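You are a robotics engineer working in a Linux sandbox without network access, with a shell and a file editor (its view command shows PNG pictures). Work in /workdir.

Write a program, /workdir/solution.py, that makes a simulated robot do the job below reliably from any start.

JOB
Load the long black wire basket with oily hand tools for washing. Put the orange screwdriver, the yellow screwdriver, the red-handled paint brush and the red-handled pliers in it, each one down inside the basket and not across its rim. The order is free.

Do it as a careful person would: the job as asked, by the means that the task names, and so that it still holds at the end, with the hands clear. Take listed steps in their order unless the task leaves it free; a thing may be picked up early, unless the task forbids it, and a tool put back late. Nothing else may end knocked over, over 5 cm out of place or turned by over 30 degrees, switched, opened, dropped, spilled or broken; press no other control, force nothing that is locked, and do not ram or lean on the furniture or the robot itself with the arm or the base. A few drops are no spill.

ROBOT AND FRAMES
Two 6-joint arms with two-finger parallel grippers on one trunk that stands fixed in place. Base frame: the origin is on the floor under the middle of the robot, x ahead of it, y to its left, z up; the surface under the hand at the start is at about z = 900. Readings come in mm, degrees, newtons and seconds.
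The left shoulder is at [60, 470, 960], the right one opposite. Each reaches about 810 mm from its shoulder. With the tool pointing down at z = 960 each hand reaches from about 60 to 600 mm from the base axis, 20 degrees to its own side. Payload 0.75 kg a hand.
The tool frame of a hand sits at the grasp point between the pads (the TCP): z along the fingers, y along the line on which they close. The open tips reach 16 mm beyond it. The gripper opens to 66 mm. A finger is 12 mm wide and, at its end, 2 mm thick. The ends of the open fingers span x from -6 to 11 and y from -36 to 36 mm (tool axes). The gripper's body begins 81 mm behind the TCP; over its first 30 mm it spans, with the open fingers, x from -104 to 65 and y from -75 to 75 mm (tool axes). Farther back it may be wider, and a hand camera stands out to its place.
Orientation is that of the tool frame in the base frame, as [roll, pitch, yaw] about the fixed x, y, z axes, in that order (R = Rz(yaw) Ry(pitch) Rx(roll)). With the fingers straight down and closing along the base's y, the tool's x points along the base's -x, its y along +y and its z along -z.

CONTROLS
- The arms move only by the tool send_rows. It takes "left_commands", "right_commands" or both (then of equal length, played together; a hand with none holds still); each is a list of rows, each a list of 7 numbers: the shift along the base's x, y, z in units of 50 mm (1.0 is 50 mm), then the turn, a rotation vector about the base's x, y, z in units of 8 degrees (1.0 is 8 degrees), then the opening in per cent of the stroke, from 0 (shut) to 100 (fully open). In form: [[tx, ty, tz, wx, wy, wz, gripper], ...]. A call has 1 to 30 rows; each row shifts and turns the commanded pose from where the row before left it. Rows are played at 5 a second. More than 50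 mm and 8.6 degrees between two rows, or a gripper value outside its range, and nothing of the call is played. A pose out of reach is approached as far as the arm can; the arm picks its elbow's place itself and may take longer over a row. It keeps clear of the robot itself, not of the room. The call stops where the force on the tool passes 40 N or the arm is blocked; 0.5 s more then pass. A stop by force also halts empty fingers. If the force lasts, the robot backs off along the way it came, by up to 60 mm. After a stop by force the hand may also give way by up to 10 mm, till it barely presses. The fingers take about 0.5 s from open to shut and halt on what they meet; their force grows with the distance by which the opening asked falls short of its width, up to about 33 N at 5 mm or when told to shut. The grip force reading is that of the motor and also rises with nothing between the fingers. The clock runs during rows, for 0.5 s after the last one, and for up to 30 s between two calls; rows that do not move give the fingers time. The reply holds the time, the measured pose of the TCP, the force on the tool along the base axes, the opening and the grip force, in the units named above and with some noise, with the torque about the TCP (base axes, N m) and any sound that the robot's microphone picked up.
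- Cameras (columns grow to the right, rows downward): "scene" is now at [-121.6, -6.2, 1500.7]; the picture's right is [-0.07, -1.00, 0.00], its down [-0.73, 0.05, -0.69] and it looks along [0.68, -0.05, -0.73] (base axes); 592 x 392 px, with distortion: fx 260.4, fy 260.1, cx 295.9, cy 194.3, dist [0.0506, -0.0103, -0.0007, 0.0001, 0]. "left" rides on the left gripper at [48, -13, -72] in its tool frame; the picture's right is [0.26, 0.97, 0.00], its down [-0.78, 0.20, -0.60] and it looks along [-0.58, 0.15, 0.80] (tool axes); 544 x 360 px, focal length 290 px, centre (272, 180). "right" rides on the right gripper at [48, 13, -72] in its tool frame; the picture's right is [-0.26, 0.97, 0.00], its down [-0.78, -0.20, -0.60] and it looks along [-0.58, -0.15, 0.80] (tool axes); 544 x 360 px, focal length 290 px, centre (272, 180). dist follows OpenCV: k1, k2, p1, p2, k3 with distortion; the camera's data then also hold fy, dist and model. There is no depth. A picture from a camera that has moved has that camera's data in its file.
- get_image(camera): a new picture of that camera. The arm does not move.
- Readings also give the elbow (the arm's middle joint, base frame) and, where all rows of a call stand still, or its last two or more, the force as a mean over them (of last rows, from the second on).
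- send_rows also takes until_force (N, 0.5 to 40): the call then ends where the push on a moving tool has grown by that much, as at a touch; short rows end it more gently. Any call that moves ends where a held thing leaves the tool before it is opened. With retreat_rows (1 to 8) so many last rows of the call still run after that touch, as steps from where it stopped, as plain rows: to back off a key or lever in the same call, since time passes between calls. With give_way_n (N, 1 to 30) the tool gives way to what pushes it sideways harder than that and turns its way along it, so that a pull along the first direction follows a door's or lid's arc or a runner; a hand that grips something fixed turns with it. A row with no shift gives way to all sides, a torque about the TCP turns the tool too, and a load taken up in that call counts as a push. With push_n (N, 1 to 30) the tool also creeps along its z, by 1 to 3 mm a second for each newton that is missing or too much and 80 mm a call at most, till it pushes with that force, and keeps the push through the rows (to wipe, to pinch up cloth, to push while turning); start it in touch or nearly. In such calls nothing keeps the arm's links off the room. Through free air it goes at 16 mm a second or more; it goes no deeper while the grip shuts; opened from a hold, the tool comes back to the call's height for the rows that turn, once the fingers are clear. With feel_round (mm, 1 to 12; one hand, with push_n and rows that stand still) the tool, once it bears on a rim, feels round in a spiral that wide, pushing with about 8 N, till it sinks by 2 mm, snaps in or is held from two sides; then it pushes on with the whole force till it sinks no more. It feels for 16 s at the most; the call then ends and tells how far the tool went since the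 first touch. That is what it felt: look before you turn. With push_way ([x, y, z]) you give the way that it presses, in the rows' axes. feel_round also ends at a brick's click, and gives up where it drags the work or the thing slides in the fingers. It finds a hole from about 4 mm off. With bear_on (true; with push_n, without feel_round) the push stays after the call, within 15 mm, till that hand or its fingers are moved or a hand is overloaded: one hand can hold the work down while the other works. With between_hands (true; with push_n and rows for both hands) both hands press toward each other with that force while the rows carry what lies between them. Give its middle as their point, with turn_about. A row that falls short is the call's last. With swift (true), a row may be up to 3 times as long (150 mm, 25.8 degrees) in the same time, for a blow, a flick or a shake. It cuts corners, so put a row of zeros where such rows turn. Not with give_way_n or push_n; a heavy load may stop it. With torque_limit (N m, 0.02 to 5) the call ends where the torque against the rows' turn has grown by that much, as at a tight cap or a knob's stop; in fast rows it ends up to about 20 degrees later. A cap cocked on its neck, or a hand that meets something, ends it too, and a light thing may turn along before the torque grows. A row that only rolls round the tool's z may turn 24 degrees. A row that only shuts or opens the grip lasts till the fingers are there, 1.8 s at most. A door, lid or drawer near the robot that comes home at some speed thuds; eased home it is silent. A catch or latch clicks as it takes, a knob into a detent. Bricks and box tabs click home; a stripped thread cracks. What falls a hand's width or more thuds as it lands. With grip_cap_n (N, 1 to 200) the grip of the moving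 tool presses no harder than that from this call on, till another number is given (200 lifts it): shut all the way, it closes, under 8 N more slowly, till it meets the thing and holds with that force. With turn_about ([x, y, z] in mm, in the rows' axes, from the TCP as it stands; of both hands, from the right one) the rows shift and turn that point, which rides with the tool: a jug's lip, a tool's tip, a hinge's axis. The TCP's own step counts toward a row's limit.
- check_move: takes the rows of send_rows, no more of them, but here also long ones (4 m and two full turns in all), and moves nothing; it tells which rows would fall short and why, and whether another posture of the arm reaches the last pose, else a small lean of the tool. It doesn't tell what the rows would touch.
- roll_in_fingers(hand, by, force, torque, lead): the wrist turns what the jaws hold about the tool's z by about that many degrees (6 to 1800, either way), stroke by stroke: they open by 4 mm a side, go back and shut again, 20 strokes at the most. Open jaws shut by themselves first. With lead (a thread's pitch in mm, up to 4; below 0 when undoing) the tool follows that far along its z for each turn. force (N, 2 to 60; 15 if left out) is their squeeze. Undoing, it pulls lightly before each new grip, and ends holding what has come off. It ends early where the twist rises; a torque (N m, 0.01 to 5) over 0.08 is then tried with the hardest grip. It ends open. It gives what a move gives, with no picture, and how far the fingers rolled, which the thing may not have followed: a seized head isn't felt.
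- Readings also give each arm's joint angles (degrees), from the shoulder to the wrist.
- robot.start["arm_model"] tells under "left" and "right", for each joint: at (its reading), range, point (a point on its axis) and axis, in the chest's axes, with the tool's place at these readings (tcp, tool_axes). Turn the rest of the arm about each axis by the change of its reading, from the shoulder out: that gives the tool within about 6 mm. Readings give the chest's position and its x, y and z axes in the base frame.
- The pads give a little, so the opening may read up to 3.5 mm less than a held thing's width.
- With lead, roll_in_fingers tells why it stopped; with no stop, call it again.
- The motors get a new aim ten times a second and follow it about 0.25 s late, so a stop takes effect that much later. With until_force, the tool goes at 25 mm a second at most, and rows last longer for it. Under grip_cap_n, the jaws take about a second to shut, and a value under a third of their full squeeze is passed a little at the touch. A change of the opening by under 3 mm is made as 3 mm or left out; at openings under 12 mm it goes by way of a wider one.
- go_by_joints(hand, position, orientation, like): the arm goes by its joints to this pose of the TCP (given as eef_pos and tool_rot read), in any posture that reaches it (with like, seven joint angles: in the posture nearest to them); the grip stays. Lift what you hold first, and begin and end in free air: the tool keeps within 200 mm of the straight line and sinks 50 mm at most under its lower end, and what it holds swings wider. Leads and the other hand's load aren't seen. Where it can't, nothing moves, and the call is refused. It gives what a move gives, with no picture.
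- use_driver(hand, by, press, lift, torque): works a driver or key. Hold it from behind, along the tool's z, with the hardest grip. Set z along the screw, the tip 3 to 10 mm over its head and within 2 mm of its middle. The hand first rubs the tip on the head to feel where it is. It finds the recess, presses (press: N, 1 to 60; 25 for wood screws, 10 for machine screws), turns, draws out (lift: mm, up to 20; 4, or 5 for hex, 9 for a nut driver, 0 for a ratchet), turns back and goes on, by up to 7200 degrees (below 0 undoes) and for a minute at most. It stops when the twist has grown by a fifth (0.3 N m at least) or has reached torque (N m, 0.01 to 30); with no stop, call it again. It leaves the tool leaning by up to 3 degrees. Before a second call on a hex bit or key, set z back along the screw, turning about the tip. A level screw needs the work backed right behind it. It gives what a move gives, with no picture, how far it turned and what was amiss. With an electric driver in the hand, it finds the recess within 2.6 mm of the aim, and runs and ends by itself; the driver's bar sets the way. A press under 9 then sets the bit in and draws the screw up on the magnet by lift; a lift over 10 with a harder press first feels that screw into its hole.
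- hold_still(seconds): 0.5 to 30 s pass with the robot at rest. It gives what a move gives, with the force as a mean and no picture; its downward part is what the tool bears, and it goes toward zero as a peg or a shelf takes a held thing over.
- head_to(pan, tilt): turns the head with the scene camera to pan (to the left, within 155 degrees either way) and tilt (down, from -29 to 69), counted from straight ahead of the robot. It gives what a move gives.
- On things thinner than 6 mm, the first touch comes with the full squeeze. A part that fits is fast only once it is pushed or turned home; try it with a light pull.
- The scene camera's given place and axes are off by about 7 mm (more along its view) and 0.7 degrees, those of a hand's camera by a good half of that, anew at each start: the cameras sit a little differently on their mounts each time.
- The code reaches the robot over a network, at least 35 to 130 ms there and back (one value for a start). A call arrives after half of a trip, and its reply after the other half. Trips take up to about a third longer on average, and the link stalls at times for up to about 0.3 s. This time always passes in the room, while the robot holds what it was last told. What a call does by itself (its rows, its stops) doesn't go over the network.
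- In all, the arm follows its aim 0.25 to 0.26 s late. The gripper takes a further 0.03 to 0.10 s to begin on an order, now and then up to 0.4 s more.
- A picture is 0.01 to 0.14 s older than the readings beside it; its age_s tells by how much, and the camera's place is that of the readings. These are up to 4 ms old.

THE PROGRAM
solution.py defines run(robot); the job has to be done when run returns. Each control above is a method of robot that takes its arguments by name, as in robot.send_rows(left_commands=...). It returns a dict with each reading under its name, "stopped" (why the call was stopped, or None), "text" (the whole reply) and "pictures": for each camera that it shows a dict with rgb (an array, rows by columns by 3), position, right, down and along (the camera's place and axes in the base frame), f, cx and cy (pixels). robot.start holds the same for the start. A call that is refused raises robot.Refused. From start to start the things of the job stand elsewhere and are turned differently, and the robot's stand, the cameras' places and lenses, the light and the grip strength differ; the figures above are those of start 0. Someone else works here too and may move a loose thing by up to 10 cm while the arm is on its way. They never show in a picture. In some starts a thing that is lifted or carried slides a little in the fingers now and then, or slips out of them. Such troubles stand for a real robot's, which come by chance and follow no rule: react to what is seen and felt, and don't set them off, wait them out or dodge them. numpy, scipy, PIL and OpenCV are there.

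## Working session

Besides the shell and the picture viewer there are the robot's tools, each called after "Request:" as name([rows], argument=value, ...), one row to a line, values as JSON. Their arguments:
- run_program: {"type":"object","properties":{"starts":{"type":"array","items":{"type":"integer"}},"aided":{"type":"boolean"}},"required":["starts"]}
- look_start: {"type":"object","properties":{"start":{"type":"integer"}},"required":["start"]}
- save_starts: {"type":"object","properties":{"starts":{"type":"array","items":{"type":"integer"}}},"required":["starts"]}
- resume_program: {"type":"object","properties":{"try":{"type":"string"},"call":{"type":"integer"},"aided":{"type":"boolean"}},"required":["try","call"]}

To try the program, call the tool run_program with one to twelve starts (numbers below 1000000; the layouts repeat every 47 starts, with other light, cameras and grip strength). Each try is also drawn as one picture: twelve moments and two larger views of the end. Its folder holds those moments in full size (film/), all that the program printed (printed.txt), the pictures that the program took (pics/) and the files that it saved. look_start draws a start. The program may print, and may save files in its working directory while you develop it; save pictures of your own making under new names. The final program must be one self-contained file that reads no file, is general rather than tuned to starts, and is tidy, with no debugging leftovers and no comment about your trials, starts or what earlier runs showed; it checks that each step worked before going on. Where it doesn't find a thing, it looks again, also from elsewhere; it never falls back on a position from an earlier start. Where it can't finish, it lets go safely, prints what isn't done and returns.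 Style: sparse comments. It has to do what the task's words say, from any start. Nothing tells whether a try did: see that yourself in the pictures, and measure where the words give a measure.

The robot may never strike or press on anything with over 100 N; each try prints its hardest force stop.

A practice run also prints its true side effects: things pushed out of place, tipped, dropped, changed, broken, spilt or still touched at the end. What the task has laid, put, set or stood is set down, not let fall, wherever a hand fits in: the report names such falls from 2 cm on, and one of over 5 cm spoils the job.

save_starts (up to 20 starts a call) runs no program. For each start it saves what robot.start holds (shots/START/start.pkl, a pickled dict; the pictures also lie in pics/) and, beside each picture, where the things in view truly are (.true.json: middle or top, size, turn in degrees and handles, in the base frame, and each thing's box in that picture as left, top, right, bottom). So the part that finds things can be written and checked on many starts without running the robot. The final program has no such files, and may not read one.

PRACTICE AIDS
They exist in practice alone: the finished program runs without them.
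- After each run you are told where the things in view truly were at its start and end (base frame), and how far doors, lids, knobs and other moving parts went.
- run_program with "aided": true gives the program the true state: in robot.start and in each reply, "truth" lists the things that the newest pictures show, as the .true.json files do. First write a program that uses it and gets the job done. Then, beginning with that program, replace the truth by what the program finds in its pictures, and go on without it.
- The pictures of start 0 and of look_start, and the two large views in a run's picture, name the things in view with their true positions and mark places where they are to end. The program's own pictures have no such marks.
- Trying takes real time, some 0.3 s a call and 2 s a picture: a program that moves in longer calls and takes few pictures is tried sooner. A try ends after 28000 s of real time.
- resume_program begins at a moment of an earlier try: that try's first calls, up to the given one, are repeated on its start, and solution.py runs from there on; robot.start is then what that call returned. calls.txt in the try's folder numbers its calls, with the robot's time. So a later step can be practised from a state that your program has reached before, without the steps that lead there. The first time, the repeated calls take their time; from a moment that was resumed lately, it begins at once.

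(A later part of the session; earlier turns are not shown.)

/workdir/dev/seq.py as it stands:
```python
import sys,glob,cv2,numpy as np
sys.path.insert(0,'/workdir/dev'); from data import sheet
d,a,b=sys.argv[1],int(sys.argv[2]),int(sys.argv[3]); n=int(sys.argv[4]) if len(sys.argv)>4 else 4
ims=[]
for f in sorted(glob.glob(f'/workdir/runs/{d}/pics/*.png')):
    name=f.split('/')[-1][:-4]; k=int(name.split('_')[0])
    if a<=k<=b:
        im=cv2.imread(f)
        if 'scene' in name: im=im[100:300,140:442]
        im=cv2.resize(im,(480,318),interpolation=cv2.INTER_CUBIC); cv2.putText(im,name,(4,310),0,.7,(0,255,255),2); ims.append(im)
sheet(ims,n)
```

Request:
run_program(starts=[260,215,257,263,264,265,266,267], aided=true)

```text
start 260: the program ran to its end; ended at 397 s after 287 calls; force stops 0; side effects: none; picture: runs/052_start260/film.png
truly, at the start (base frame, mm): orange screwdriver middle [360.0, -49.0, 920.0], turned -90.0 degrees; mesh basket top [453.0, 33.0, 905.0], turned -88.0 degrees; yellow screwdriver middle [377.0, -323.0, 913.0], turned 160.0 degrees; paint brush middle [326.0, 262.0, 908.0], turned -90.0 degrees; ring pliers middle [546.0, -530.0, 906.0], turned -58.0 degrees; hex key middle [454.0, -434.0, 902.0], turned -175.0 degrees
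truly, at the end (base frame, mm): orange screwdriver middle [420.0, 57.0, 919.0], turned -89.0 degrees; mesh basket top [454.0, 33.0, 905.0], turned -88.0 degrees; yellow screwdriver middle [417.0, -27.0, 911.0], turned 95.0 degrees; paint brush middle [460.0, 65.0, 912.0], turned -91.0 degrees; ring pliers middle [474.0, -4.0, 927.0], turned 173.0 degrees; shift solenoid middle [522.0, -660.0, 1011.0], turned -158.0 degrees; shift solenoid middle [536.0, -692.0, 1011.0], turned -158.0 degrees; clutch drum middle [471.0, -759.0, 940.0], turned -90.0 degrees; valve body middle [504.0, -775.0, 1010.0], turned -158.0 degrees; hex key middle [454.0, -434.0, 902.0], turned -175.0 degrees; shift solenoid middle [546.0, -720.0, 1011.0], turned -158.0 degrees; shift solenoid middle [556.0, -751.0, 1011.0], turned -158.0 degrees
truly, parts that move: test key slides from 0 (shut) to 2 (open) mm: -0 at the start, -0 to -0 on the way, -0 at the end; pliers handle turns from 0 (shut) to 24 (open) degrees: -0 at the start, -0 to 8.4 on the way, 4.1 at the end; tester on key slides from 0 (shut) to 2 (open) mm: -0 at the start, -0 to -0 on the way, -0 at the end; bath heat key slides from 0 (shut) to 2 (open) mm: -0 at the start, -0 to -0 on the way, -0 at the end
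All four tools are in the basket.

start 215: the program ran to its end; ended at 501 s after 333 calls; force stops 0; side effects: none; picture: runs/052_start215/film.png
truly, at the start (base frame, mm): orange screwdriver middle [333.0, 46.0, 920.0], turned -86.0 degrees; mesh basket top [472.0, -46.0, 905.0], turned -89.0 degrees; yellow screwdriver middle [307.0, -452.0, 913.0], turned -89.0 degrees; paint brush middle [367.0, 252.0, 908.0], turned 179.0 degrees; ring pliers middle [600.0, -461.0, 906.0], turned 87.0 degrees; hex key middle [454.0, -434.0, 902.0], turned -175.0 degrees; shift solenoid middle [522.0, -660.0, 1011.0], turned -158.0 degrees; shift solenoid middle [536.0, -692.0, 1011.0], turned -158.0 degrees; shift solenoid middle [546.0, -720.0, 1011.0], turned -158.0 degrees; clutch drum middle [471.0, -759.0, 940.0], turned -90.0 degrees; pliers handle middle [616.0, -414.0, 906.0], turned to -0.0 degrees (shut 0.0, open 24.0); valve body middle [504.0, -775.0, 1010.0], turned -158.0 degrees; shift solenoid middle [556.0, -751.0, 1011.0], turned -158.0 degrees
truly, at the end (base frame, mm): orange screwdriver middle [448.0, 1.0, 920.0], turned 95.0 degrees; mesh basket top [472.0, -46.0, 905.0], turned -89.0 degrees; yellow screwdriver middle [488.0, -91.0, 915.0], turned 93.0 degrees; paint brush middle [493.0, -10.0, 918.0], turned 97.0 degrees; ring pliers middle [457.0, -112.0, 943.0], turned -10.0 degrees; shift solenoid middle [522.0, -660.0, 1011.0], turned -158.0 degrees; shift solenoid middle [536.0, -692.0, 1011.0], turned -158.0 degrees; clutch drum middle [471.0, -759.0, 940.0], turned -90.0 degrees; valve body middle [504.0, -775.0, 1010.0], turned -158.0 degrees; hex key middle [454.0, -434.0, 902.0], turned -175.0 degrees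; shift solenoid middle [546.0, -720.0, 1011.0], turned -158.0 degrees; shift solenoid middle [556.0, -751.0, 1011.0], turned -158.0 degrees; shift solenoid middle [568.0, -782.0, 1011.0], turned -158.0 degrees
truly, parts that move: pliers handle turns from 0 (shut) to 24 (open) degrees: -0 at the start, -0 to 3.9 on the way, 3.9 at the end; bath heat key slides from 0 (shut) to 2 (open) mm: -0 at the start, -0 to -0 on the way, -0 at the end; tester on key slides from 0 (shut) to 2 (open) mm: -0 at the start, -0 to -0 on the way, -0 at the end; test key slides from 0 (shut) to 2 (open) mm: -0 at the start, -0 to -0 on the way, -0 at the end; pump hub bush slides from 0 (shut) to 15 (open) mm: 0 at the start, 0 to 0 on the way, 0 at the end
yellow screwdriver: stopped in row 10 (right hand): the held thing left the tool; the commanded pose is now the measured one
All four tools are in the basket.

start 257: the program ran to its end; ended at 469 s after 307 calls; force stops 0; side effects: none; picture: runs/052_start257/film.png
truly, at the start (base frame, mm): orange screwdriver middle [289.0, -61.0, 920.0], turned -109.0 degrees; yellow screwdriver middle [273.0, -344.0, 913.0], turned -107.0 degrees; paint brush middle [368.0, 255.0, 908.0], turned 40.0 degrees; ring pliers middle [575.0, -349.0, 906.0], turned 180.0 degrees; hex key middle [404.0, -434.0, 902.0], turned -175.0 degrees; shift solenoid middle [472.0, -660.0, 1011.0], turned -158.0 degrees; shift solenoid middle [486.0, -692.0, 1011.0], turned -158.0 degrees; shift solenoid middle [496.0, -720.0, 1011.0], turned -158.0 degrees; pliers handle middle [527.0, -336.0, 906.0], turned to -0.0 degrees (shut 0.0, open 24.0); shift solenoid middle [506.0, -751.0, 1011.0], turned -158.0 degrees; valve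 body middle [454.0, -775.0, 1010.0], turned -158.0 degrees; clutch drum middle [421.0, -759.0, 940.0], turned -90.0 degrees; shift solenoid middle [518.0, -782.0, 1011.0], turned -158.0 degrees; funnel middle [580.0, 240.0, 962.0], turned -90.0 degrees
truly, at the end (base frame, mm): orange screwdriver middle [462.0, -126.0, 917.0], turned 80.0 degrees; yellow screwdriver middle [446.0, -58.0, 915.0], turned 77.0 degrees; paint brush middle [452.0, -34.0, 920.0], turned 106.0 degrees; ring pliers middle [424.0, -87.0, 926.0], turned -10.0 degrees; shift solenoid middle [472.0, -660.0, 1011.0], turned -158.0 degrees; shift solenoid middle [486.0, -692.0, 1011.0], turned -158.0 degrees; valve body middle [454.0, -775.0, 1010.0], turned -158.0 degrees; shift solenoid middle [496.0, -720.0, 1011.0], turned -158.0 degrees; clutch drum middle [421.0, -759.0, 940.0], turned -90.0 degrees; hex key middle [404.0, -434.0, 902.0], turned -175.0 degrees; shift solenoid middle [506.0, -751.0, 1011.0], turned -158.0 degrees; shift solenoid middle [518.0, -782.0, 1011.0], turned -158.0 degrees; shift solenoid middle [536.0, -838.0, 1011.0], turned -158.0 degrees
truly, parts that move: pliers handle turns from 0 (shut) to 24 (open) degrees: -0 at the start, -0 to 2.8 on the way, 2.8 at the end; tester on key slides from 0 (shut) to 2 (open) mm: -0 at the start, -0 to -0 on the way, -0 at the end; test key slides from 0 (shut) to 2 (open) mm: -0 at the start, -0 to -0 on the way, -0 at the end; pump hub bush slides from 0 (shut) to 15 (open) mm: 0 at the start, 0 to 0 on the way, 0 at the end; sun gear bush slides from 0 (shut) to 15 (open) mm: 0 at the start, 0 to 0 on the way, 0 at the end
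All four tools are in the basket.

start 263: the program ran to its end; ended at 747 s after 538 calls; force stops 0; side effects: none; picture: runs/052_start263/film.png
truly, at the start (base frame, mm): orange screwdriver middle [313.0, -72.0, 920.0], turned -81.0 degrees; mesh basket top [463.0, -176.0, 905.0], turned -92.0 degrees; yellow screwdriver middle [329.0, -372.0, 913.0], turned -111.0 degrees; paint brush middle [405.0, 234.0, 908.0], turned 53.0 degrees; ring pliers middle [628.0, -518.0, 906.0], turned -171.0 degrees; hex key middle [454.0, -484.0, 902.0], turned -175.0 degrees; shift solenoid middle [522.0, -710.0, 1011.0], turned -158.0 degrees; pliers handle middle [578.0, -512.0, 906.0], turned to -0.0 degrees (shut 0.0, open 24.0); shift solenoid middle [536.0, -742.0, 1011.0], turned -158.0 degrees; mesh basket middle [463.0, -176.0, 972.0], turned -92.0 degrees; shift solenoid middle [546.0, -770.0, 1011.0], turned -158.0 degrees; clutch drum middle [471.0, -809.0, 940.0], turned -90.0 degrees; shift solenoid middle [556.0, -801.0, 1011.0], turned -158.0 degrees; valve body middle [504.0, -825.0, 1010.0], turned -158.0 degrees
truly, at the end (base frame, mm): orange screwdriver middle [423.0, -195.0, 920.0], turned 94.0 degrees; mesh basket top [463.0, -176.0, 905.0], turned -92.0 degrees; yellow screwdriver middle [483.0, -140.0, 911.0], turned 88.0 degrees; paint brush middle [457.0, -180.0, 923.0], turned 92.0 degrees; ring pliers middle [468.0, -214.0, 943.0], turned -32.0 degrees; shift solenoid middle [522.0, -710.0, 1011.0], turned -158.0 degrees; hex key middle [454.0, -484.0, 902.0], turned -175.0 degrees; shift solenoid middle [536.0, -742.0, 1011.0], turned -158.0 degrees; clutch drum middle [471.0, -809.0, 940.0], turned -90.0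 degrees; valve body middle [504.0, -825.0, 1010.0], turned -158.0 degrees; shift solenoid middle [546.0, -770.0, 1011.0], turned -158.0 degrees
truly, parts that move: pliers handle turns from 0 (shut) to 24 (open) degrees: -0 at the start, -0 to 3.2 on the way, 3.2 at the end; tester on key slides from 0 (shut) to 2 (open) mm: -0 at the start, -0 to -0 on the way, -0 at the end; bath heat key slides from 0 (shut) to 2 (open) mm: -0 at the start, -0 to -0 on the way, -0 at the end; test key slides from 0 (shut) to 2 (open) mm: -0 at the start, -0 to -0 on the way, -0 at the end
orange screwdriver: stopped in row 10 (right hand): the held thing left the tool; the commanded pose is now the measured one
paint brush: the basket is out of reach with this hold
paint brush: stopped in row 7 (right hand): the held thing left the tool; the commanded pose is now the measured one
paint brush: stopped in row 11 (left hand): the held thing left the tool; the commanded pose is now the measured one
paint brush: the basket is out of reach with this hold
All four tools are in the basket.

start 264: the program ran to its end; ended at 413 s after 276 calls; force stops 0; side effects: none; picture: runs/052_start264/film.png
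truly, at the start (base frame, mm): orange screwdriver middle [307.0, 126.0, 920.0], turned -81.0 degrees; mesh basket top [445.0, -30.0, 905.0], turned -90.0 degrees; yellow screwdriver middle [333.0, -310.0, 913.0], turned -175.0 degrees; paint brush middle [344.0, 335.0, 908.0], turned 177.0 degrees; ring pliers middle [554.0, -478.0, 906.0], turned -106.0 degrees; shift solenoid middle [472.0, -610.0, 1011.0], turned -158.0 degrees; hex key middle [404.0, -384.0, 902.0], turned -175.0 degrees; shift solenoid middle [486.0, -642.0, 1011.0], turned -158.0 degrees; shift solenoid middle [496.0, -670.0, 1011.0], turned -158.0 degrees; pliers handle middle [528.0, -521.0, 906.0], turned to -0.0 degrees (shut 0.0, open 24.0); valve body middle [454.0, -725.0, 1010.0], turned -158.0 degrees; shift solenoid middle [506.0, -701.0, 1011.0], turned -158.0 degrees; clutch drum middle [421.0, -709.0, 940.0], turned -90.0 degrees; shift solenoid middle [518.0, -732.0, 1011.0], turned -158.0 degrees; funnel middle [580.0, 290.0, 962.0], turned -90.0 degrees
truly, at the end (base frame, mm): orange screwdriver middle [426.0, -70.0, 921.0], turned -102.0 degrees; mesh basket top [445.0, -30.0, 905.0], turned -90.0 degrees; yellow screwdriver middle [465.0, -27.0, 917.0], turned 81.0 degrees; paint brush middle [437.0, -98.0, 934.0], turned 77.0 degrees; ring pliers middle [476.0, -97.0, 968.0], turned 138.0 degrees; shift solenoid middle [472.0, -610.0, 1011.0], turned -158.0 degrees; shift solenoid middle [486.0, -642.0, 1011.0], turned -158.0 degrees; valve body middle [454.0, -725.0, 1010.0], turned -158.0 degrees; clutch drum middle [421.0, -709.0, 940.0], turned -90.0 degrees; shift solenoid middle [496.0, -670.0, 1011.0], turned -158.0 degrees; shift solenoid middle [506.0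, -701.0, 1011.0], turned -158.0 degrees; shift solenoid middle [518.0, -732.0, 1011.0], turned -158.0 degrees; shift solenoid middle [536.0, -788.0, 1011.0], turned -158.0 degrees
truly, parts that move: pliers handle turns from 0 (shut) to 24 (open) degrees: -0 at the start, -0 to 12.5 on the way, 12.5 at the end; tester on key slides from 0 (shut) to 2 (open) mm: -0 at the start, -0 to -0 on the way, -0 at the end; test key slides from 0 (shut) to 2 (open) mm: -0 at the start, -0 to -0 on the way, -0 at the end; bath start key slides from 0 (shut) to 2 (open) mm: -0 at the start, -0 to -0 on the way, -0 at the end
All four tools are in the basket.

start 265: the program ran to its end; ended at 602 s after 427 calls; force stops 1, the hardest at 40 N; side effects: none; picture: runs/052_start265/film.png
truly, at the start (base frame, mm): orange screwdriver middle [290.0, -76.0, 920.0], turned -63.0 degrees; mesh basket top [442.0, -92.0, 905.0], turned 92.0 degrees; yellow screwdriver middle [302.0, -340.0, 913.0], turned -92.0 degrees; paint brush middle [292.0, 191.0, 908.0], turned -101.0 degrees; ring pliers middle [523.0, -507.0, 906.0], turned 109.0 degrees; hex key middle [404.0, -434.0, 902.0], turned -175.0 degrees; mesh basket middle [442.0, -92.0, 972.0], turned 92.0 degrees; funnel middle [580.0, 240.0, 962.0], turned -90.0 degrees; pliers handle middle [520.0, -457.0, 906.0], turned to -0.0 degrees (shut 0.0, open 24.0)
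truly, at the end (base frame, mm): orange screwdriver middle [445.0, -81.0, 931.0], turned -87.0 degrees; mesh basket top [442.0, -92.0, 905.0], turned 92.0 degrees; yellow screwdriver middle [451.0, -74.0, 911.0], turned 78.0 degrees; paint brush middle [476.0, -30.0, 928.0], turned -87.0 degrees; ring pliers middle [423.0, -110.0, 936.0], turned -5.0 degrees; shift solenoid middle [472.0, -660.0, 1011.0], turned -158.0 degrees; shift solenoid middle [486.0, -692.0, 1011.0], turned -158.0 degrees; valve body middle [454.0, -775.0, 1010.0], turned -158.0 degrees; clutch drum middle [421.0, -759.0, 940.0], turned -90.0 degrees; shift solenoid middle [496.0, -720.0, 1011.0], turned -158.0 degrees; hex key middle [404.0, -434.0, 902.0], turned -175.0 degrees; shift solenoid middle [506.0, -751.0, 1011.0], turned -158.0 degrees; shift solenoid middle [518.0, -782.0, 1011.0], turned -158.0 degrees; shift solenoid middle [536.0, -839.0, 1011.0], turned -158.0 degrees
truly, parts that move: pliers handle turns from 0 (shut) to 24 (open) degrees: -0 at the start, -0 to 5.6 on the way, 5.6 at the end; test key slides from 0 (shut) to 2 (open) mm: -0 at the start, -0 to -0 on the way, -0 at the end; tester on key slides from 0 (shut) to 2 (open) mm: -0 at the start, -0 to -0 on the way, -0 at the end; pump hub bush slides from 0 (shut) to 15 (open) mm: 0 at the start, 0 to 0 on the way, 0 at the end
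yellow screwdriver: stopped in row 11 (right hand): the held thing left the tool; the commanded pose is now the measured one
yellow screwdriver: a finger has not come down to the bench
yellow screwdriver: a finger has not come down to the bench
yellow screwdriver: a finger has not come down to the bench
All four tools are in the basket.

start 266: the program ran to its end; ended at 1111 s after 563 calls; force stops 0; side effects: none; picture: runs/052_start266/film.png
truly, at the start (base frame, mm): orange screwdriver middle [386.0, -26.0, 920.0], turned -88.0 degrees; yellow screwdriver middle [306.0, -412.0, 913.0], turned 93.0 degrees; paint brush middle [436.0, 298.0, 908.0], turned -33.0 degrees; ring pliers middle [629.0, -452.0, 906.0], turned 98.0 degrees; hex key middle [454.0, -434.0, 902.0], turned -175.0 degrees; shift solenoid middle [522.0, -660.0, 1011.0], turned -158.0 degrees; shift solenoid middle [536.0, -692.0, 1011.0], turned -158.0 degrees; shift solenoid middle [546.0, -720.0, 1011.0], turned -158.0 degrees; clutch drum middle [471.0, -759.0, 940.0], turned -90.0 degrees; valve body middle [504.0, -775.0, 1010.0], turned -158.0 degrees; shift solenoid middle [556.0, -751.0, 1011.0], turned -158.0 degrees; pliers handle middle [635.0, -403.0, 906.0], turned to -0.0 degrees (shut 0.0, open 24.0); shift solenoid middle [568.0, -782.0, 1011.0], turned -158.0 degrees
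truly, at the end (base frame, mm): orange screwdriver middle [487.0, -38.0, 924.0], turned 91.0 degrees; mesh basket top [495.0, -80.0, 905.0], turned -90.0 degrees; yellow screwdriver middle [457.0, -125.0, 914.0], turned 97.0 degrees; paint brush middle [345.0, 339.0, 924.0], turned -39.0 degrees; ring pliers middle [523.0, -83.0, 923.0], turned -176.0 degrees; shift solenoid middle [522.0, -660.0, 1011.0], turned -158.0 degrees; shift solenoid middle [536.0, -692.0, 1011.0], turned -158.0 degrees; clutch drum middle [471.0, -759.0, 940.0], turned -90.0 degrees; valve body middle [504.0, -775.0, 1010.0], turned -158.0 degrees; hex key middle [454.0, -434.0, 902.0], turned -175.0 degrees; shift solenoid middle [546.0, -720.0, 1011.0], turned -158.0 degrees; shift solenoid middle [556.0, -751.0, 1011.0], turned -158.0 degrees; shift solenoid middle [568.0, -782.0, 1011.0], turned -158.0 degrees
truly, parts that move: pliers handle turns from 0 (shut) to 24 (open) degrees: -0 at the start, -0 to 0.9 on the way, 0.9 at the end; test key slides from 0 (shut) to 2 (open) mm: -0 at the start, -0 to -0 on the way, -0 at the end; bath heat key slides from 0 (shut) to 2 (open) mm: -0 at the start, -0 to -0 on the way, -0 at the end; bath start key slides from 0 (shut) to 2 (open) mm: -0 at the start, -0 to -0 on the way, -0 at the end; tester on key slides from 0 (shut) to 2 (open) mm: -0 at the start, -0 to -0 on the way, -0 at the end; pump hub bush slides from 0 (shut) to 15 (open) mm: 0 at the start, 0 to 0 on the way, 0 at the end
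paint brush: stopped in row 11 (left hand): the held thing left the tool; the commanded pose is now the measured one
paint brush: it was not seen from above
paint brush: it was not seen from above
paint brush: it was not seen from above
paint brush: it was not seen from above
paint brush: it was not seen from above
paint brush: it was not seen from above
paint brush: it was not seen from above
paint brush: it was not seen from above
paint brush: it was not seen from above
paint brush: it was not seen from above
paint brush: it was not seen from above
paint brush: it was not seen from above
paint brush: it was not seen from above
Not down in the basket: paint brush

start 267: the program ran to its end; ended at 450 s after 322 calls; force stops 0; side effects: none; picture: runs/052_start267/film.png
truly, at the start (base frame, mm): orange screwdriver middle [296.0, -25.0, 920.0], turned -101.0 degrees; yellow screwdriver middle [303.0, -439.0, 913.0], turned 91.0 degrees; paint brush middle [301.0, 292.0, 908.0], turned -49.0 degrees; ring pliers middle [501.0, -463.0, 907.0], turned -154.0 degrees; hex key middle [404.0, -434.0, 902.0], turned -175.0 degrees; pliers handle middle [452.0, -473.0, 908.0], turned to -0.0 degrees (shut 0.0, open 24.0); shift solenoid middle [472.0, -660.0, 1011.0], turned -158.0 degrees; shift solenoid middle [486.0, -692.0, 1011.0], turned -158.0 degrees; shift solenoid middle [496.0, -720.0, 1011.0], turned -158.0 degrees; shift solenoid middle [506.0, -751.0, 1011.0], turned -158.0 degrees; valve body middle [454.0, -775.0, 1010.0], turned -158.0 degrees; clutch drum middle [421.0, -759.0, 940.0], turned -90.0 degrees; shift solenoid middle [518.0, -782.0, 1011.0], turned -158.0 degrees; funnel middle [580.0, 240.0, 962.0], turned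 -90.0 degrees; spacer sleeve middle [609.0, -323.0, 903.0], turned -90.0 degrees
truly, at the end (base frame, mm): orange screwdriver middle [481.0, -52.0, 920.0], turned 83.0 degrees; yellow screwdriver middle [442.0, -31.0, 915.0], turned 80.0 degrees; paint brush middle [437.0, -16.0, 924.0], turned 90.0 degrees; ring pliers middle [439.0, -86.0, 944.0], turned -17.0 degrees; shift solenoid middle [472.0, -660.0, 1011.0], turned -158.0 degrees; shift solenoid middle [486.0, -692.0, 1011.0], turned -158.0 degrees; valve body middle [454.0, -775.0, 1010.0], turned -158.0 degrees; shift solenoid middle [496.0, -720.0, 1011.0], turned -158.0 degrees; clutch drum middle [421.0, -759.0, 940.0], turned -90.0 degrees; hex key middle [405.0, -434.0, 902.0], turned -175.0 degrees; shift solenoid middle [506.0, -751.0, 1011.0], turned -158.0 degrees; shift solenoid middle [518.0, -782.0, 1011.0], turned -158.0 degrees; shift solenoid middle [536.0, -838.0, 1011.0], turned -158.0 degrees
truly, parts that move: pliers handle turns from 0 (shut) to 24 (open) degrees: -0 at the start, -0 to 3.8 on the way, 3.8 at the end; test key slides from 0 (shut) to 2 (open) mm: -0 at the start, -0 to -0 on the way, -0 at the end; tester on key slides from 0 (shut) to 2 (open) mm: -0 at the start, -0 to -0 on the way, -0 at the end; pump hub bush slides from 0 (shut) to 15 (open) mm: 0 at the start, 0 to 0 on the way, 0 at the end
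yellow screwdriver: stopped in row 6 (right hand): the held thing left the tool; the commanded pose is now the measured one
All four tools are in the basket.
```

```bash
cd /workdir; grep -n "brush\|STOP" runs/052_start266/notes.txt | cut -c1-220 | head -24; grep -n "sight -\|sight S" runs/052_start266/notes.txt | tail -22 | cut -c1-160; ls runs/052_start266/pics | sed -n 40,75p | tr '\n' ' '
```

```text
56:167  242s locate S([396. 323. 909.] -32 seen 1.00 m 0.76 f 0.63 st 0 sc 1.20) paint brush T([436.0, 298.0, 908.0] yaw -33 tilt 0 z [900.0, 917.0])
65:   STOP call 198 stopped in row 11 (left hand): the held thing left the tool [([412.8, 313.1, 1078.9], [3.7, -3.1, 4.8], 393)]
66:  PRINT paint brush: stopped in row 11 (left hand): the held thing left the tool; the commanded pose is now the measured one
67:203  289s locate S([313. 374. 909.] -31 seen 1.00 m 0.63 f 0.68 st 0 sc 1.10) paint brush T([345.0, 339.0, 924.0] yaw -39 tilt 89 z [887.0, 961.0])
70:  PRINT paint brush: it was not seen from above
75:216  316s locate S([366. 186. 909.] -34 seen 0.60 m 0.57 f 0.33 st 0 sc 0.58) paint brush T([345.0, 339.0, 924.0] yaw -39 tilt 89 z [887.0, 961.0])
80:  PRINT paint brush: it was not seen from above
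85:237  374s locate S([364. 185. 909.] -34 seen 0.59 m 0.56 f 0.34 st 0 sc 0.57) paint brush T([345.0, 339.0, 924.0] yaw -39 tilt 89 z [887.0, 961.0])
90:  PRINT paint brush: it was not seen from above
95:259  439s locate S([364. 188. 909.] -34 seen 0.63 m 0.56 f 0.30 st 0 sc 0.55) paint brush T([345.0, 339.0, 924.0] yaw -39 tilt 89 z [887.0, 961.0])
100:  PRINT paint brush: it was not seen from above
105:281  506s locate S([364. 185. 909.] -34 seen 0.63 m 0.55 f 0.32 st 0 sc 0.56) paint brush T([345.0, 339.0, 924.0] yaw -39 tilt 89 z [887.0, 961.0])
112:  PRINT paint brush: it was not seen from above
117:304  560s locate S([364. 186. 909.] -34 seen 0.59 m 0.58 f 0.33 st 0 sc 0.58) paint brush T([345.0, 339.0, 924.0] yaw -39 tilt 89 z [887.0, 961.0])
122:  PRINT paint brush: it was not seen from above
127:323  607s locate S([365. 185. 909.] -34 seen 0.59 m 0.57 f 0.34 st 0 sc 0.59) paint brush T([345.0, 339.0, 924.0] yaw -39 tilt 89 z [887.0, 961.0])
163:412  738s locate S([364. 182. 909.] -34 seen 0.60 m 0.55 f 0.33 st 0 sc 0.56) paint brush T([345.0, 339.0, 924.0] yaw -39 tilt 89 z [887.0, 961.0])
166:  PRINT paint brush: it was not seen from above
171:429  788s locate S([365. 187. 909.] -33 seen 0.57 m 0.53 f 0.31 st 0 sc 0.52) paint brush T([345.0, 339.0, 924.0] yaw -39 tilt 89 z [887.0, 961.0])
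178:  PRINT paint brush: it was not seen from above
183:452  843s locate S([364. 186. 909.] -34 seen 0.59 m 0.57 f 0.32 st 0 sc 0.57) paint brush T([345.0, 339.0, 924.0] yaw -39 tilt 89 z [887.0, 961.0])
186:  PRINT paint brush: it was not seen from above
191:469  892s locate S([364. 183. 909.] -32 seen 0.53 m 0.54 f 0.29 st 0 sc 0.50) paint brush T([345.0, 339.0, 924.0] yaw -39 tilt 89 z [887.0, 961.0])
198:  PRINT paint brush: it was not seen from above
121:314  587s sight - 
130:330  624s sight S([ 583. -474.  905.] -153 seen 1.00 m 0.99 f 0.68 st 2 sc 1.52) 
131:336  630s sight S([ 583. -467.  908.] -152 seen 0.91 m 0.98 f 0.66 st 2 sc 1.47) 
132:338  632s sight S([ 584. -464.  910.] -152 seen 0.93 m 0.98 f 0.68 st 2 sc 1.46) 
133:340  634s sight S([ 584. -462.  912.] -152 seen 0.87 m 0.98 f 0.66 st 2 sc 1.43) 
135:355  645s sight S([ 584. -459.  914.] -151 seen 0.76 m 0.97 f 0.55 st 2 sc 1.30) 
165:419  762s sight - 
173:435  805s sight S([287. 319. 909.] -173 seen 0.22 m 0.93 f 0.19 st 0 sc 0.51) 
175:439  815s sight S([299. 349. 909.] -38 seen 1.00 m 0.61 f 0.67 st 0 sc 1.06) 
177:443  826s sight - 
185:459  866s sight - 
193:475  909s sight S([286. 328. 909.] 179 seen 0.26 m 0.89 f 0.22 st 0 sc 0.55) 
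195:479  916s sight S([300. 348. 909.] -40 seen 1.00 m 0.54 f 0.64 st 0 sc 0.91) 
197:483  924s sight - 
205:498  960s sight S([288. 316. 909.] -170 seen 0.19 m 0.94 f 0.13 st 0 sc 0.43) 
207:502  970s sight S([298. 350. 909.] -38 seen 1.00 m 0.65 f 0.68 st 1 sc 1.10) 
209:506  984s sight - 
217:521 1021s sight S([288. 329. 909.] 178 seen 0.22 m 0.94 f 0.19 st 0 sc 0.51) 
219:525 1030s sight S([300. 349. 909.] -40 seen 1.00 m 0.55 f 0.64 st 0 sc 0.91) 
221:529 1039s sight - 
229:544 1072s sight S([306. 348. 909.] -40 seen 0.58 m 0.68 f 0.44 st 0 sc 0.79) 
231:548 1081s sight - 
075_right.png 077_scene.json 077_scene.png 089_scene.json 089_scene.png 090_scene.json 090_scene.png 095_right.json 095_right.png 099_scene.json 099_scene.png 104_scene.json 104_scene.png 105_right.json 105_right.png 111_right.json 111_right.png 117_right.json 117_right.png 122_right.json 122_right.png 138_right.json 138_right.png 148_right.json 148_right.png 152_scene.json 152_scene.png 153_right.json 153_right.png 155_scene.json 155_scene.png 156_right.json 156_right.png 158_scene.json 158_scene.png 159_right.json 
```

```bash
cd /workdir; cat src/40_tools.py
```

```text
# ---------------------------------------------------------------- the tools


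def symmetric(*profile):
    half = np.array(profile, float)
    return np.vstack([half, half[::-1] * [1, -1]])


def bent_rod(*profile):
    rod = np.array(profile, float)
    tangent = np.gradient(rod[:, :2], axis=0)
    side = tangent[:, ::-1] * [-1, 1] / np.linalg.norm(tangent, axis=1, keepdims=True) * rod[:, 2:]
    return np.vstack([rod[:, :2] + side, (rod[:, :2] - side)[::-1]])


def outline(polygons, spacing):
    """Evenly spaced points round the polygons, with their outward normals."""
    points, normals = [], []
    for polygon in polygons:
        loop = np.vstack([polygon, polygon[:1]])
        way = np.r_[0, np.cumsum(np.linalg.norm(np.diff(loop, axis=0), axis=1))]
        at = lambda s: np.stack([np.interp(s % way[-1], way, loop[:, i]) for i in range(2)], -1)
        s = np.arange(0, way[-1], spacing)
        tangent = at(s + 1.5) - at(s - 1.5)
        sense = np.sign(cv2.contourArea(polygon.astype(np.float32), True))
        points.append(at(s))
        normals.append(sense * tangent[:, ::-1] * [1, -1] / np.linalg.norm(tangent, axis=1, keepdims=True))
    return tuple(np.pad(np.vstack(a), ((0, 0), (0, 1))) for a in (points, normals))


@dataclass(eq=False)
class Tool:
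    """Shape of a tool, with x along it toward its working end and the origin at its neck or pivot."""
    name: str
    hues: tuple
    saturation: float
    handle: list
    blade: np.ndarray
    height: float  # of its axis over the bench
    roundness: float
    grips: list  # best first: x, y, direction and width of the part to take, and whether the tool can be carried by it
    lean: float  # the most that the fingers may lean across the handle and still hold it firmly
    balance: float  # x of its centre of mass
    roll: float = 4.  # how far it may roll between the fingers
    doubt: float = .08  # how much better a new pose in the hand has to fit than the old one
    slack: float = 21.  # how much wider than the handle the fingers open to take it
    striped: bool = False

    def __post_init__(self):
        self.edge, self.normals = outline(self.handle, 3.)
        (handle, normals), (blade, _) = outline(self.handle, 12.), outline([self.blade], 12.)
        self.balls = np.vstack([handle - .9 * self.roundness * normals, blade])
        self.radii = np.r_[np.full(len(handle), self.roundness), np.full(len(blade), 1.)]
        self.area = sum(cv2.contourArea(p.astype(np.float32)) for p in self.handle)
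        self.shells = [(outline([polygon], 12.)[0][:, None] + STAR * size).reshape(-1, 3)
                       for polygon, size in [(p, [3, 3, self.height]) for p in self.handle] + [(self.blade, 7)]]

    def forms(self, grip):
        """The shapes it can take about the part to be gripped: a second handle may swing toward that one."""
        if len(self.handle) == 1:
            return [self]
        side = 1 if grip[1] < 0 else -1
        loose, still = self.handle[::side]
        return [replace(self, handle=[still, loose @ rot_z(side * angle)[:2, :2].T]) for angle in (0, 5, 10, 16, 22)]


PLIERS_GRIP = bent_rod((-36, 19.5, 5.5), (-50, 27, 6), (-65, 34, 6.3), (-80, 38.6, 6.5), (-100, 41.5, 6.5), (-120, 43.7, 6.3),
                       (-138, 45.7, 5.5), (-146, 46.5, 2))
ORANGE = Tool('orange screwdriver', (16, 36), .85,
              [symmetric((-95, 7), (-89, 13), (-81, 15.5), (-30, 15.5), (0, 10.3), (12, 13.5), (22, 14), (30, 11), (32, 5))],
              symmetric((36, 3.5), (160, 3.3)), height=17, roundness=13,
              grips=[(-2, 0, 0, 28, True), (-60, 0, 0, 31, False)], lean=30, balance=0)
YELLOW = Tool('yellow screwdriver', (49, 67), .65,
              [symmetric((-68, 6), (-65, 10.3), (-5, 10.5), (0, 8), (4, 10.5), (14, 10.5), (18, 6))],
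              symmetric((24, 2.5), (139, 2.3)), height=12, roundness=10,
              grips=[(0, 0, 0, 20, True), (-45, 0, 0, 21, False)], lean=15, balance=5, doubt=.3, striped=True)
BRUSH = Tool('paint brush', (-9, 9), .72,
             [symmetric((-75, 2), (-72, 8.5), (-65, 13.5), (-55, 15.3), (-40, 15.3), (-20, 12.2), (-2, 9.3), (7, 10), (20, 14.7),
                        (35, 20.8), (45, 22.7), (51, 23))],
             symmetric((56, 24.5), (145, 25)), height=9, roundness=4,
             grips=[(5, 0, 0, 23, True), (-47, 0, 0, 30, False), (72, 0, 0, 48, False)], lean=5, balance=35)
BRUSH.edge[BRUSH.edge[:, 0] > 50.5, 2] = 7  # the ferrule's border shows on the top face
PLIERS = Tool('pliers', (-9, 9), .65, [PLIERS_GRIP, PLIERS_GRIP * [1, -1]],
              symmetric((-33, 24), (-6, 9.5), (8, 10), (72, 2)), height=7, roundness=6.5,
              grips=[(-44, -24, 29, 13, True), (-66, 35, -22, 13, True), (-44, 24, -29, 13, True), (2, 0, 0, 20, False)],
              lean=8, balance=-30, roll=16, slack=19)
TOOLS = YELLOW, ORANGE, BRUSH, PLIERS  # the short screwdriver first: on top of the others it could tip up on its end


@dataclass
class Sighting:
    point: np.ndarray
    axes: np.ndarray
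    seen: float = 0.  # share of the handle's outline that is in view
    match: float = 0.  # how well that part of it follows a colour edge
    strain: float = 0.
    fill: float = 0.
    score: float = 0.
    level: float = BENCH  # of what it lies on
    upright: bool = False

    @property
    def yaw(self):
        return wrap(bearing(self.axes[:, 1]) - 90)

    @property
    def clear(self):
        return self.match > .45 and self.seen > .15

    @property
    def plain(self):
        return self.match > .6 and self.seen > .7 and self.fill > .3

    def points(self, tool):
        return self.point + tool.balls @ self.axes.T

    def middle(self, tool):
        return self.point + self.axes @ tool.edge.mean(0)


def best_of(finds):
    return max(filter(None, finds), key=lambda find: find.score, default=None)


def stencil(tool, yaw, cell):
    """Masks of the handle and of a band round it, as seen from above."""
    polygons = [np.pad(p, ((0, 0), (0, 1))) @ rot_z(yaw).T for p in tool.handle]
    low = np.vstack(polygons).min(0)[:2] - 14
    size = np.ceil((np.vstack(polygons).max(0)[:2] + 14 - low) / cell).astype(int)
    inside = np.zeros(size[::-1] * 4, np.float32)
    cv2.fillPoly(inside, [np.rint((p[:, :2] - low) / cell * 4).astype(np.int32) for p in polygons], 1)
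    gap = cv2.distanceTransform((1 - inside).astype(np.uint8), cv2.DIST_L2, 3) * cell / 4
    band = ((gap > 3) & (gap < 13)).astype(np.float32)
    return [cv2.resize(a, tuple(size), interpolation=cv2.INTER_AREA) for a in (inside, band)], low + cell / 2


def candidates(view, tool, paint, low, high, yaws, level, cell=3.):
    xs, ys = (np.arange(low[i] - 150, high[i] + 150, cell) for i in range(2))
    grid = np.stack([*np.meshgrid(xs, ys), np.full((len(ys), len(xs)), level + tool.height)], -1)
    colour, free = view.sample(paint, grid), view.sample(view.free, grid)
    found = []
    for yaw in yaws:
        (inside, band), corner = stencil(tool, yaw, cell)
        table = cv2.matchTemplate(colour, 1.35 * inside - band, cv2.TM_CCORR) - .35 * cv2.matchTemplate(free, inside, cv2.TM_CCORR)
        x, y = xs[:table.shape[1]] - corner[0], ys[:table.shape[0]] - corner[1]
        table[:, (x < low[0]) | (x > high[0])] = table[(y < low[1]) | (y > high[1])] = -1e9
        j, i = np.unravel_index(table.argmax(), table.shape)
        found.append((table[j, i] / inside.sum(), x[i], y[j], yaw))
    best = []
    for score, x, y, yaw in sorted(found, reverse=True):
        if score > .06 and all(abs(wrap(yaw - b[2])) > 40 for b in best):
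            best.append((score, np.array([x, y, level + tool.height]), yaw))
    return best[:4]


def moved(pose, pivot, change):
    """The pose after a shift and a turn in the pivot's axes."""
    T = pivot[1] @ rotation(change[3:]) @ pivot[1].T
    return pivot[0] + pivot[1] @ change[:3] + T @ (pose[0] - pivot[0]), T @ pose[1]


def silhouette(view, tool, pose):
    X, n = pose[0] + tool.edge @ pose[1].T, tool.normals @ pose[1].T
    sight = (X - view.place) / np.linalg.norm(X - view.place, axis=1, keepdims=True)
    rim = n - sight * (n * sight).sum(1, keepdims=True)
    rim /= np.linalg.norm(rim, axis=1, keepdims=True)
    return X + tool.roundness * (rim - n), rim


def contrast(view, paint, points, across):
    """Fall of the colour across each of the points, and whether both sides are in view."""
    uv = view.project(np.array([points - across, points + across]))
    seen = lookup(view.free, uv).min(0) > .99
    return -np.diff(lookup(paint, uv), axis=0)[0] * seen, seen


def fit_outline(view, tool, paint, pose, pivot, spread, start=np.zeros(6)):
    """Pulls the handle's outline onto the colour edge, by shifts and turns in the pivot's axes."""
    rim = lambda change: silhouette(view, tool, moved(pose, pivot, change))
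    state, weight = np.array(start, float), np.array(spread, float) ** -2
    pixel = length(pose[0] - view.place) / view.f
    for reach in (7, 5, 4, 3, 2, 1.5):
        X, n = rim(state)
        d = np.linspace(-1, 1, 25) * max(reach, 1.5 * pixel)
        gap = max(1.2 * pixel, .8)
        step, _ = contrast(view, paint, X[:, None] + d[:, None] * n[:, None], gap * n[:, None])
        peak = np.maximum(step - .7 * step.max(1, keepdims=True), 0) * np.exp(-(d / d[-1]) ** 2)
        miss = (peak * d).sum(1) / (peak.sum(1) + 1e-6)
        J = np.stack([((rim(state + e * .1)[0] - X) * n).sum(1) * 10 for e in np.eye(6)], 1)
        w = ramp(step.max(1), .15, .5) / (1 + (miss / (.5 * d[-1])) ** 2) / (2 * gap) ** 2
        state += np.linalg.solve(J.T * w @ J + np.diag(weight), J.T @ (w * miss) - weight * state)

    X, n = rim(state)
    step, seen = contrast(view, paint, X, max(3., 1.3 * pixel) * n)
    return Sighting(*moved(pose, pivot, state), seen.mean(), step.sum() / max(seen.sum(), 1), weight @ state ** 2)


def blade_evidence(view, tool, sighting):
    """Contrast along the bare part, which tells the tool's two ends apart."""
    points, normals = outline([tool.blade], 3.)
    quarters = [(side * normals[:, 1] > .7) & (half * (points[:, 0] - points[:, 0].mean()) > 0)
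                for side in (-1, 1) for half in (-1, 1)]
    gap = max(2., length(sighting.point - view.place) / view.f)
    sides = points + np.array([-gap, gap])[:, None, None] * normals
    best = -1
    for yaw, aside in itertools.product(np.arange(-6, 6.1), (-2, 0, 2)):
        X = sighting.point + (sides + [0, aside, 0]) @ (sighting.axes @ rot_z(yaw)).T
        seen = view.sample(view.free, X).min(0) > .99
        step = np.clip(np.diff(view.sample(view.light, X), axis=0)[0], -.25, .25) * seen
        best = max(best, (sum(abs(step[q].sum()) for q in quarters) / .25 - .4 * seen.sum()) / max(seen.sum(), 20))
    return best


def stripe_evidence(view, tool, sighting):
    """How much stronger the colour is at the plain neck of a striped handle than toward its butt."""
    spots = np.array([[x, 9 * np.sin(a), 9 * np.cos(a)] for x in np.linspace(-4, 4, 5) for a in np.linspace(-.9, .9, 15)])
    X = sighting.point + np.array([spots, spots - [50, 0, 0]]) @ sighting.axes.T
    if not tool.striped or view.sample(view.free, X).min() < .99:
        return 0.
    neck, butt = view.sample(view.hsv[..., 1] * view.hsv[..., 2], X).mean(1)
    return np.clip((neck - butt) / max(neck, butt, 30), -.35, .35)


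def likelihood(view, tool, s):
    right_way_round = .5 * blade_evidence(view, tool, s) + 1.2 * stripe_evidence(view, tool, s)
    return s.seen ** .5 * (s.match - .25) + right_way_round - .005 * s.strain


def find_tool(view, tool, basket, low, high, yaws=range(0, 360, 6), level=BENCH, guess=None):
    """The best sighting of the tool lying beside the basket or level with its rim, with its origin between two corners."""
    paint = view.paint(tool, np.r_[(low + high) / 2, level])
    rise, slope = (4., 3.) if view.hand else (1., .3)
    leads = candidates(view, tool, paint, low, high, yaws, level)
    if guess and leads:
        leads.append((leads[0][0], guess.point, guess.yaw))
    found = []
    for fill, point, yaw in leads:
        s = fit_outline(view, tool, paint, (point, rot_z(yaw)), (point, np.eye(3)), (30, 30, rise, slope, slope, 20))
        s.fill, s.level = fill, level
        s.score = fill + likelihood(view, tool, s) - (level == BENCH) * basket.encloses(s.points(tool), -20).mean()
        found.append(s)
    return best_of(found)


def find_standing(view, tool, near):
    """The best sighting of a round tool that stands on its butt near a point."""
    point, axes = np.r_[near[:2], BENCH - tool.edge[:, 0].min()], rot_z(bearing(near - view.place)) @ rot_y(-90)
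    paint = view.paint(tool, point)
    points = point + np.array(list(itertools.product(range(-140, 141, 5), range(-140, 141, 5), [0])))
    X, n = silhouette(view, tool, (point, axes))
    step, seen = contrast(view, paint, X - point + points[:, None], 5 * n)
    point = points[(step - .25 * seen).sum(1).argmax()]
    s = fit_outline(view, tool, paint, (point, axes), (point, np.eye(3)), (20, 20, 4, 2, 2, 1))
    s.score, s.upright = likelihood(view, tool, s), True
    return s


def find_in_hand(view, tool, pose, way):
    """The best sighting of the held tool, which may have slid, swung or rolled from that pose; way is that of the gripped part."""
    tcp, R = view.hand
    paint = view.paint(tool, tcp)
    along = pose[1] @ rot_z(way)[:, 0]
    across = np.cross(along, R[:, 1])
    across /= length(across)
    pivot = tcp, np.array([along, np.cross(across, along), across]).T
    spread = np.array([10, 2, 4, tool.roll, 16, 3])
    merit = lambda seen, match, strain: seen ** .5 * (match - .3) - .006 * strain

    slides = np.array(list(itertools.product(range(-30, 31, 6), [0], (-5, 0, 5))))
    starts = []
    for roll, swing in itertools.product(np.arange(-2.5, 2.6, .5) * tool.roll if tool.roll > 8 else [0], range(-90, 91, 6)):
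        changes = np.c_[slides, np.tile([roll, swing, 0], (len(slides), 1))]
        X, n = silhouette(view, tool, moved(pose, pivot, np.array([0, 0, 0, roll, swing, 0])))
        step, seen = contrast(view, paint, X + (slides @ pivot[1].T)[:, None], 4.5 * n)
        merits = merit(seen.mean(1), step.sum(1) / np.maximum(seen.sum(1), 1), ((changes / spread) ** 2).sum(1))
        starts.append((merits.max(), changes[merits.argmax()]))
    starts.sort(key=lambda start: -start[0])
    found = [fit_outline(view, tool, paint, pose, pivot, spread, change) for _, change in starts[:6]]
    stayed = fit_outline(view, tool, paint, pose, pivot, spread / 3)
    for s in found + [stayed]:
        s.score = merit(s.seen, s.match, s.strain) + tool.doubt * (s is stayed and s.match > .35) * ramp(s.strain, 8, 3)
    return best_of(found + [stayed])
```

```bash
cd /workdir; sed -n 56,80p runs/052_start266/notes.txt | cut -c1-200; python3 dev/seq.py 052_start266 186 232 4; ls pics | head
```

```text
167  242s locate S([396. 323. 909.] -32 seen 1.00 m 0.76 f 0.63 st 0 sc 1.20) paint brush T([436.0, 298.0, 908.0] yaw -33 tilt 0 z [900.0, 917.0])
167  242s plan_pick H(left pai t-33 l0 + g0) S([396. 323. 909.] -32 seen 1.00 m 0.76 f 0.63 st 0 sc 1.20)
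171  254s sight S([408. 307. 915.] -31 seen 0.91 m 0.97 f 0.91 st 3 sc 1.57) 
175  258s sight S([407. 314. 918.] -30 seen 0.88 m 1.00 f 0.92 st 1 sc 1.63) 
180  262s sight S([408. 318. 918.] -30 seen 0.82 m 1.00 f 0.92 st 0 sc 1.61) 
182  263s sight S([409. 319. 914.] -29 seen 0.87 m 1.00 f 0.93 st 2 sc 1.62) 
194  273s touch_down - p[413. 318. 921.] op 44.0 g0 F[-1.5, 1.6, 4.3] exp 921
195  273s sight S([408. 321. 912.] -29 seen 0.84 m 0.98 f 0.95 st 2 sc 1.54) 
197 LIFT [413. 318. 921.] -> [ 412.  317. 1080.] straight [ 412.  317. 1080.] edge 276.0
   STOP call 198 stopped in row 11 (left hand): the held thing left the tool [([412.8, 313.1, 1078.9], [3.7, -3.1, 4.8], 393)]
  PRINT paint brush: stopped in row 11 (left hand): the held thing left the tool; the commanded pose is now the measured one
203  289s locate S([313. 374. 909.] -31 seen 1.00 m 0.63 f 0.68 st 0 sc 1.10) paint brush T([345.0, 339.0, 924.0] yaw -39 tilt 89 z [887.0, 961.0])
203  289s plan_pick H(left pai t22 l0 - g0) S([313. 374. 909.] -31 seen 1.00 m 0.63 f 0.68 st 0 sc 1.10)
207  298s sight - 
  PRINT paint brush: it was not seen from above
213  313s fit_to_basket [ 7.  -4.8 -2.6  5.2  2.  -0.2] [163.5 199.8 139.  150.9  89.9  52.5   0.   42.1] 
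213  313s inspect  B([499. -77.] 0.6 0.64) offset [10.7 -2.8 -2.5] contents [1391, 4255, 1826, 1869]
213  313s on_rim - 
216  316s search S([366. 186. 909.] -34 seen 0.60 m 0.57 f 0.33 st 0 sc 0.58) 
216  316s locate S([366. 186. 909.] -34 seen 0.60 m 0.57 f 0.33 st 0 sc 0.58) paint brush T([345.0, 339.0, 924.0] yaw -39 tilt 89 z [887.0, 961.0])
216  316s plan_pick H(left pai t-33 l0 + g0) S([366. 186. 909.] -34 seen 0.60 m 0.57 f 0.33 st 0 sc 0.58)
223  340s sight S([303. 354. 909.] -41 seen 0.22 m 0.83 f 0.13 st 0 sc 0.42) 
223  340s plan_pick H(left pai t-11 l0 - g0) S([303. 354. 909.] -41 seen 0.22 m 0.83 f 0.13 st 0 sc 0.42)
228  355s sight - 
  PRINT paint brush: it was not seen from above
sheet0.png
sheet1.png
sheet2.png
sheet3.png
z.png
z1.png
z2.png
z3.png
z8.png
```

```bash
cd /workdir; cat dev/seq.py; ls -la pics | head; ls runs/052_start266/pics | grep png | sed -n 28,60p | tr '\n' ' '
```

```text
import sys,glob,cv2,numpy as np
sys.path.insert(0,'/workdir/dev'); from data import sheet
d,a,b=sys.argv[1],int(sys.argv[2]),int(sys.argv[3]); n=int(sys.argv[4]) if len(sys.argv)>4 else 4
ims=[]
for f in sorted(glob.glob(f'/workdir/runs/{d}/pics/*.png')):
    name=f.split('/')[-1][:-4]; k=int(name.split('_')[0])
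    if a<=k<=b:
        im=cv2.imread(f)
        if 'scene' in name: im=im[100:300,140:442]
        im=cv2.resize(im,(480,318),interpolation=cv2.INTER_CUBIC); cv2.putText(im,name,(4,310),0,.7,(0,255,255),2); ims.append(im)
sheet(ims,n)
total 26780
drwxr-xr-x 2 agent agent    4096 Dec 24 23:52 .
drwxr-xr-x 8 agent agent    4096 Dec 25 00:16 ..
-rw-r--r-- 1 agent agent 2732887 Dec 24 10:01 sheet0.png
-rw-r--r-- 1 agent agent 2815440 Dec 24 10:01 sheet1.png
-rw-r--r-- 1 agent agent 2862491 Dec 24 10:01 sheet2.png
-rw-r--r-- 1 agent agent 2732921 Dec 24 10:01 sheet3.png
-rw-r--r-- 1 agent agent 2246426 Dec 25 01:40 z.png
-rw-r--r-- 1 agent agent 4282271 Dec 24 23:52 z1.png
-rw-r--r-- 1 agent agent 4115937 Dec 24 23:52 z2.png
111_right.png 117_right.png 122_right.png 138_right.png 148_right.png 152_scene.png 153_right.png 155_scene.png 156_right.png 158_scene.png 159_right.png 164_scene.png 165_right.png 170_scene.png 182_scene.png 183_scene.png 187_right.png 191_scene.png 194_scene.png 195_left.png 199_left.png 204_left.png 206_left.png 220_left.png 229_scene.png 232_scene.png 233_left.png 235_scene.png 239_right.png 242_right.png 249_scene.png 250_left.png 254_scene.png 
```

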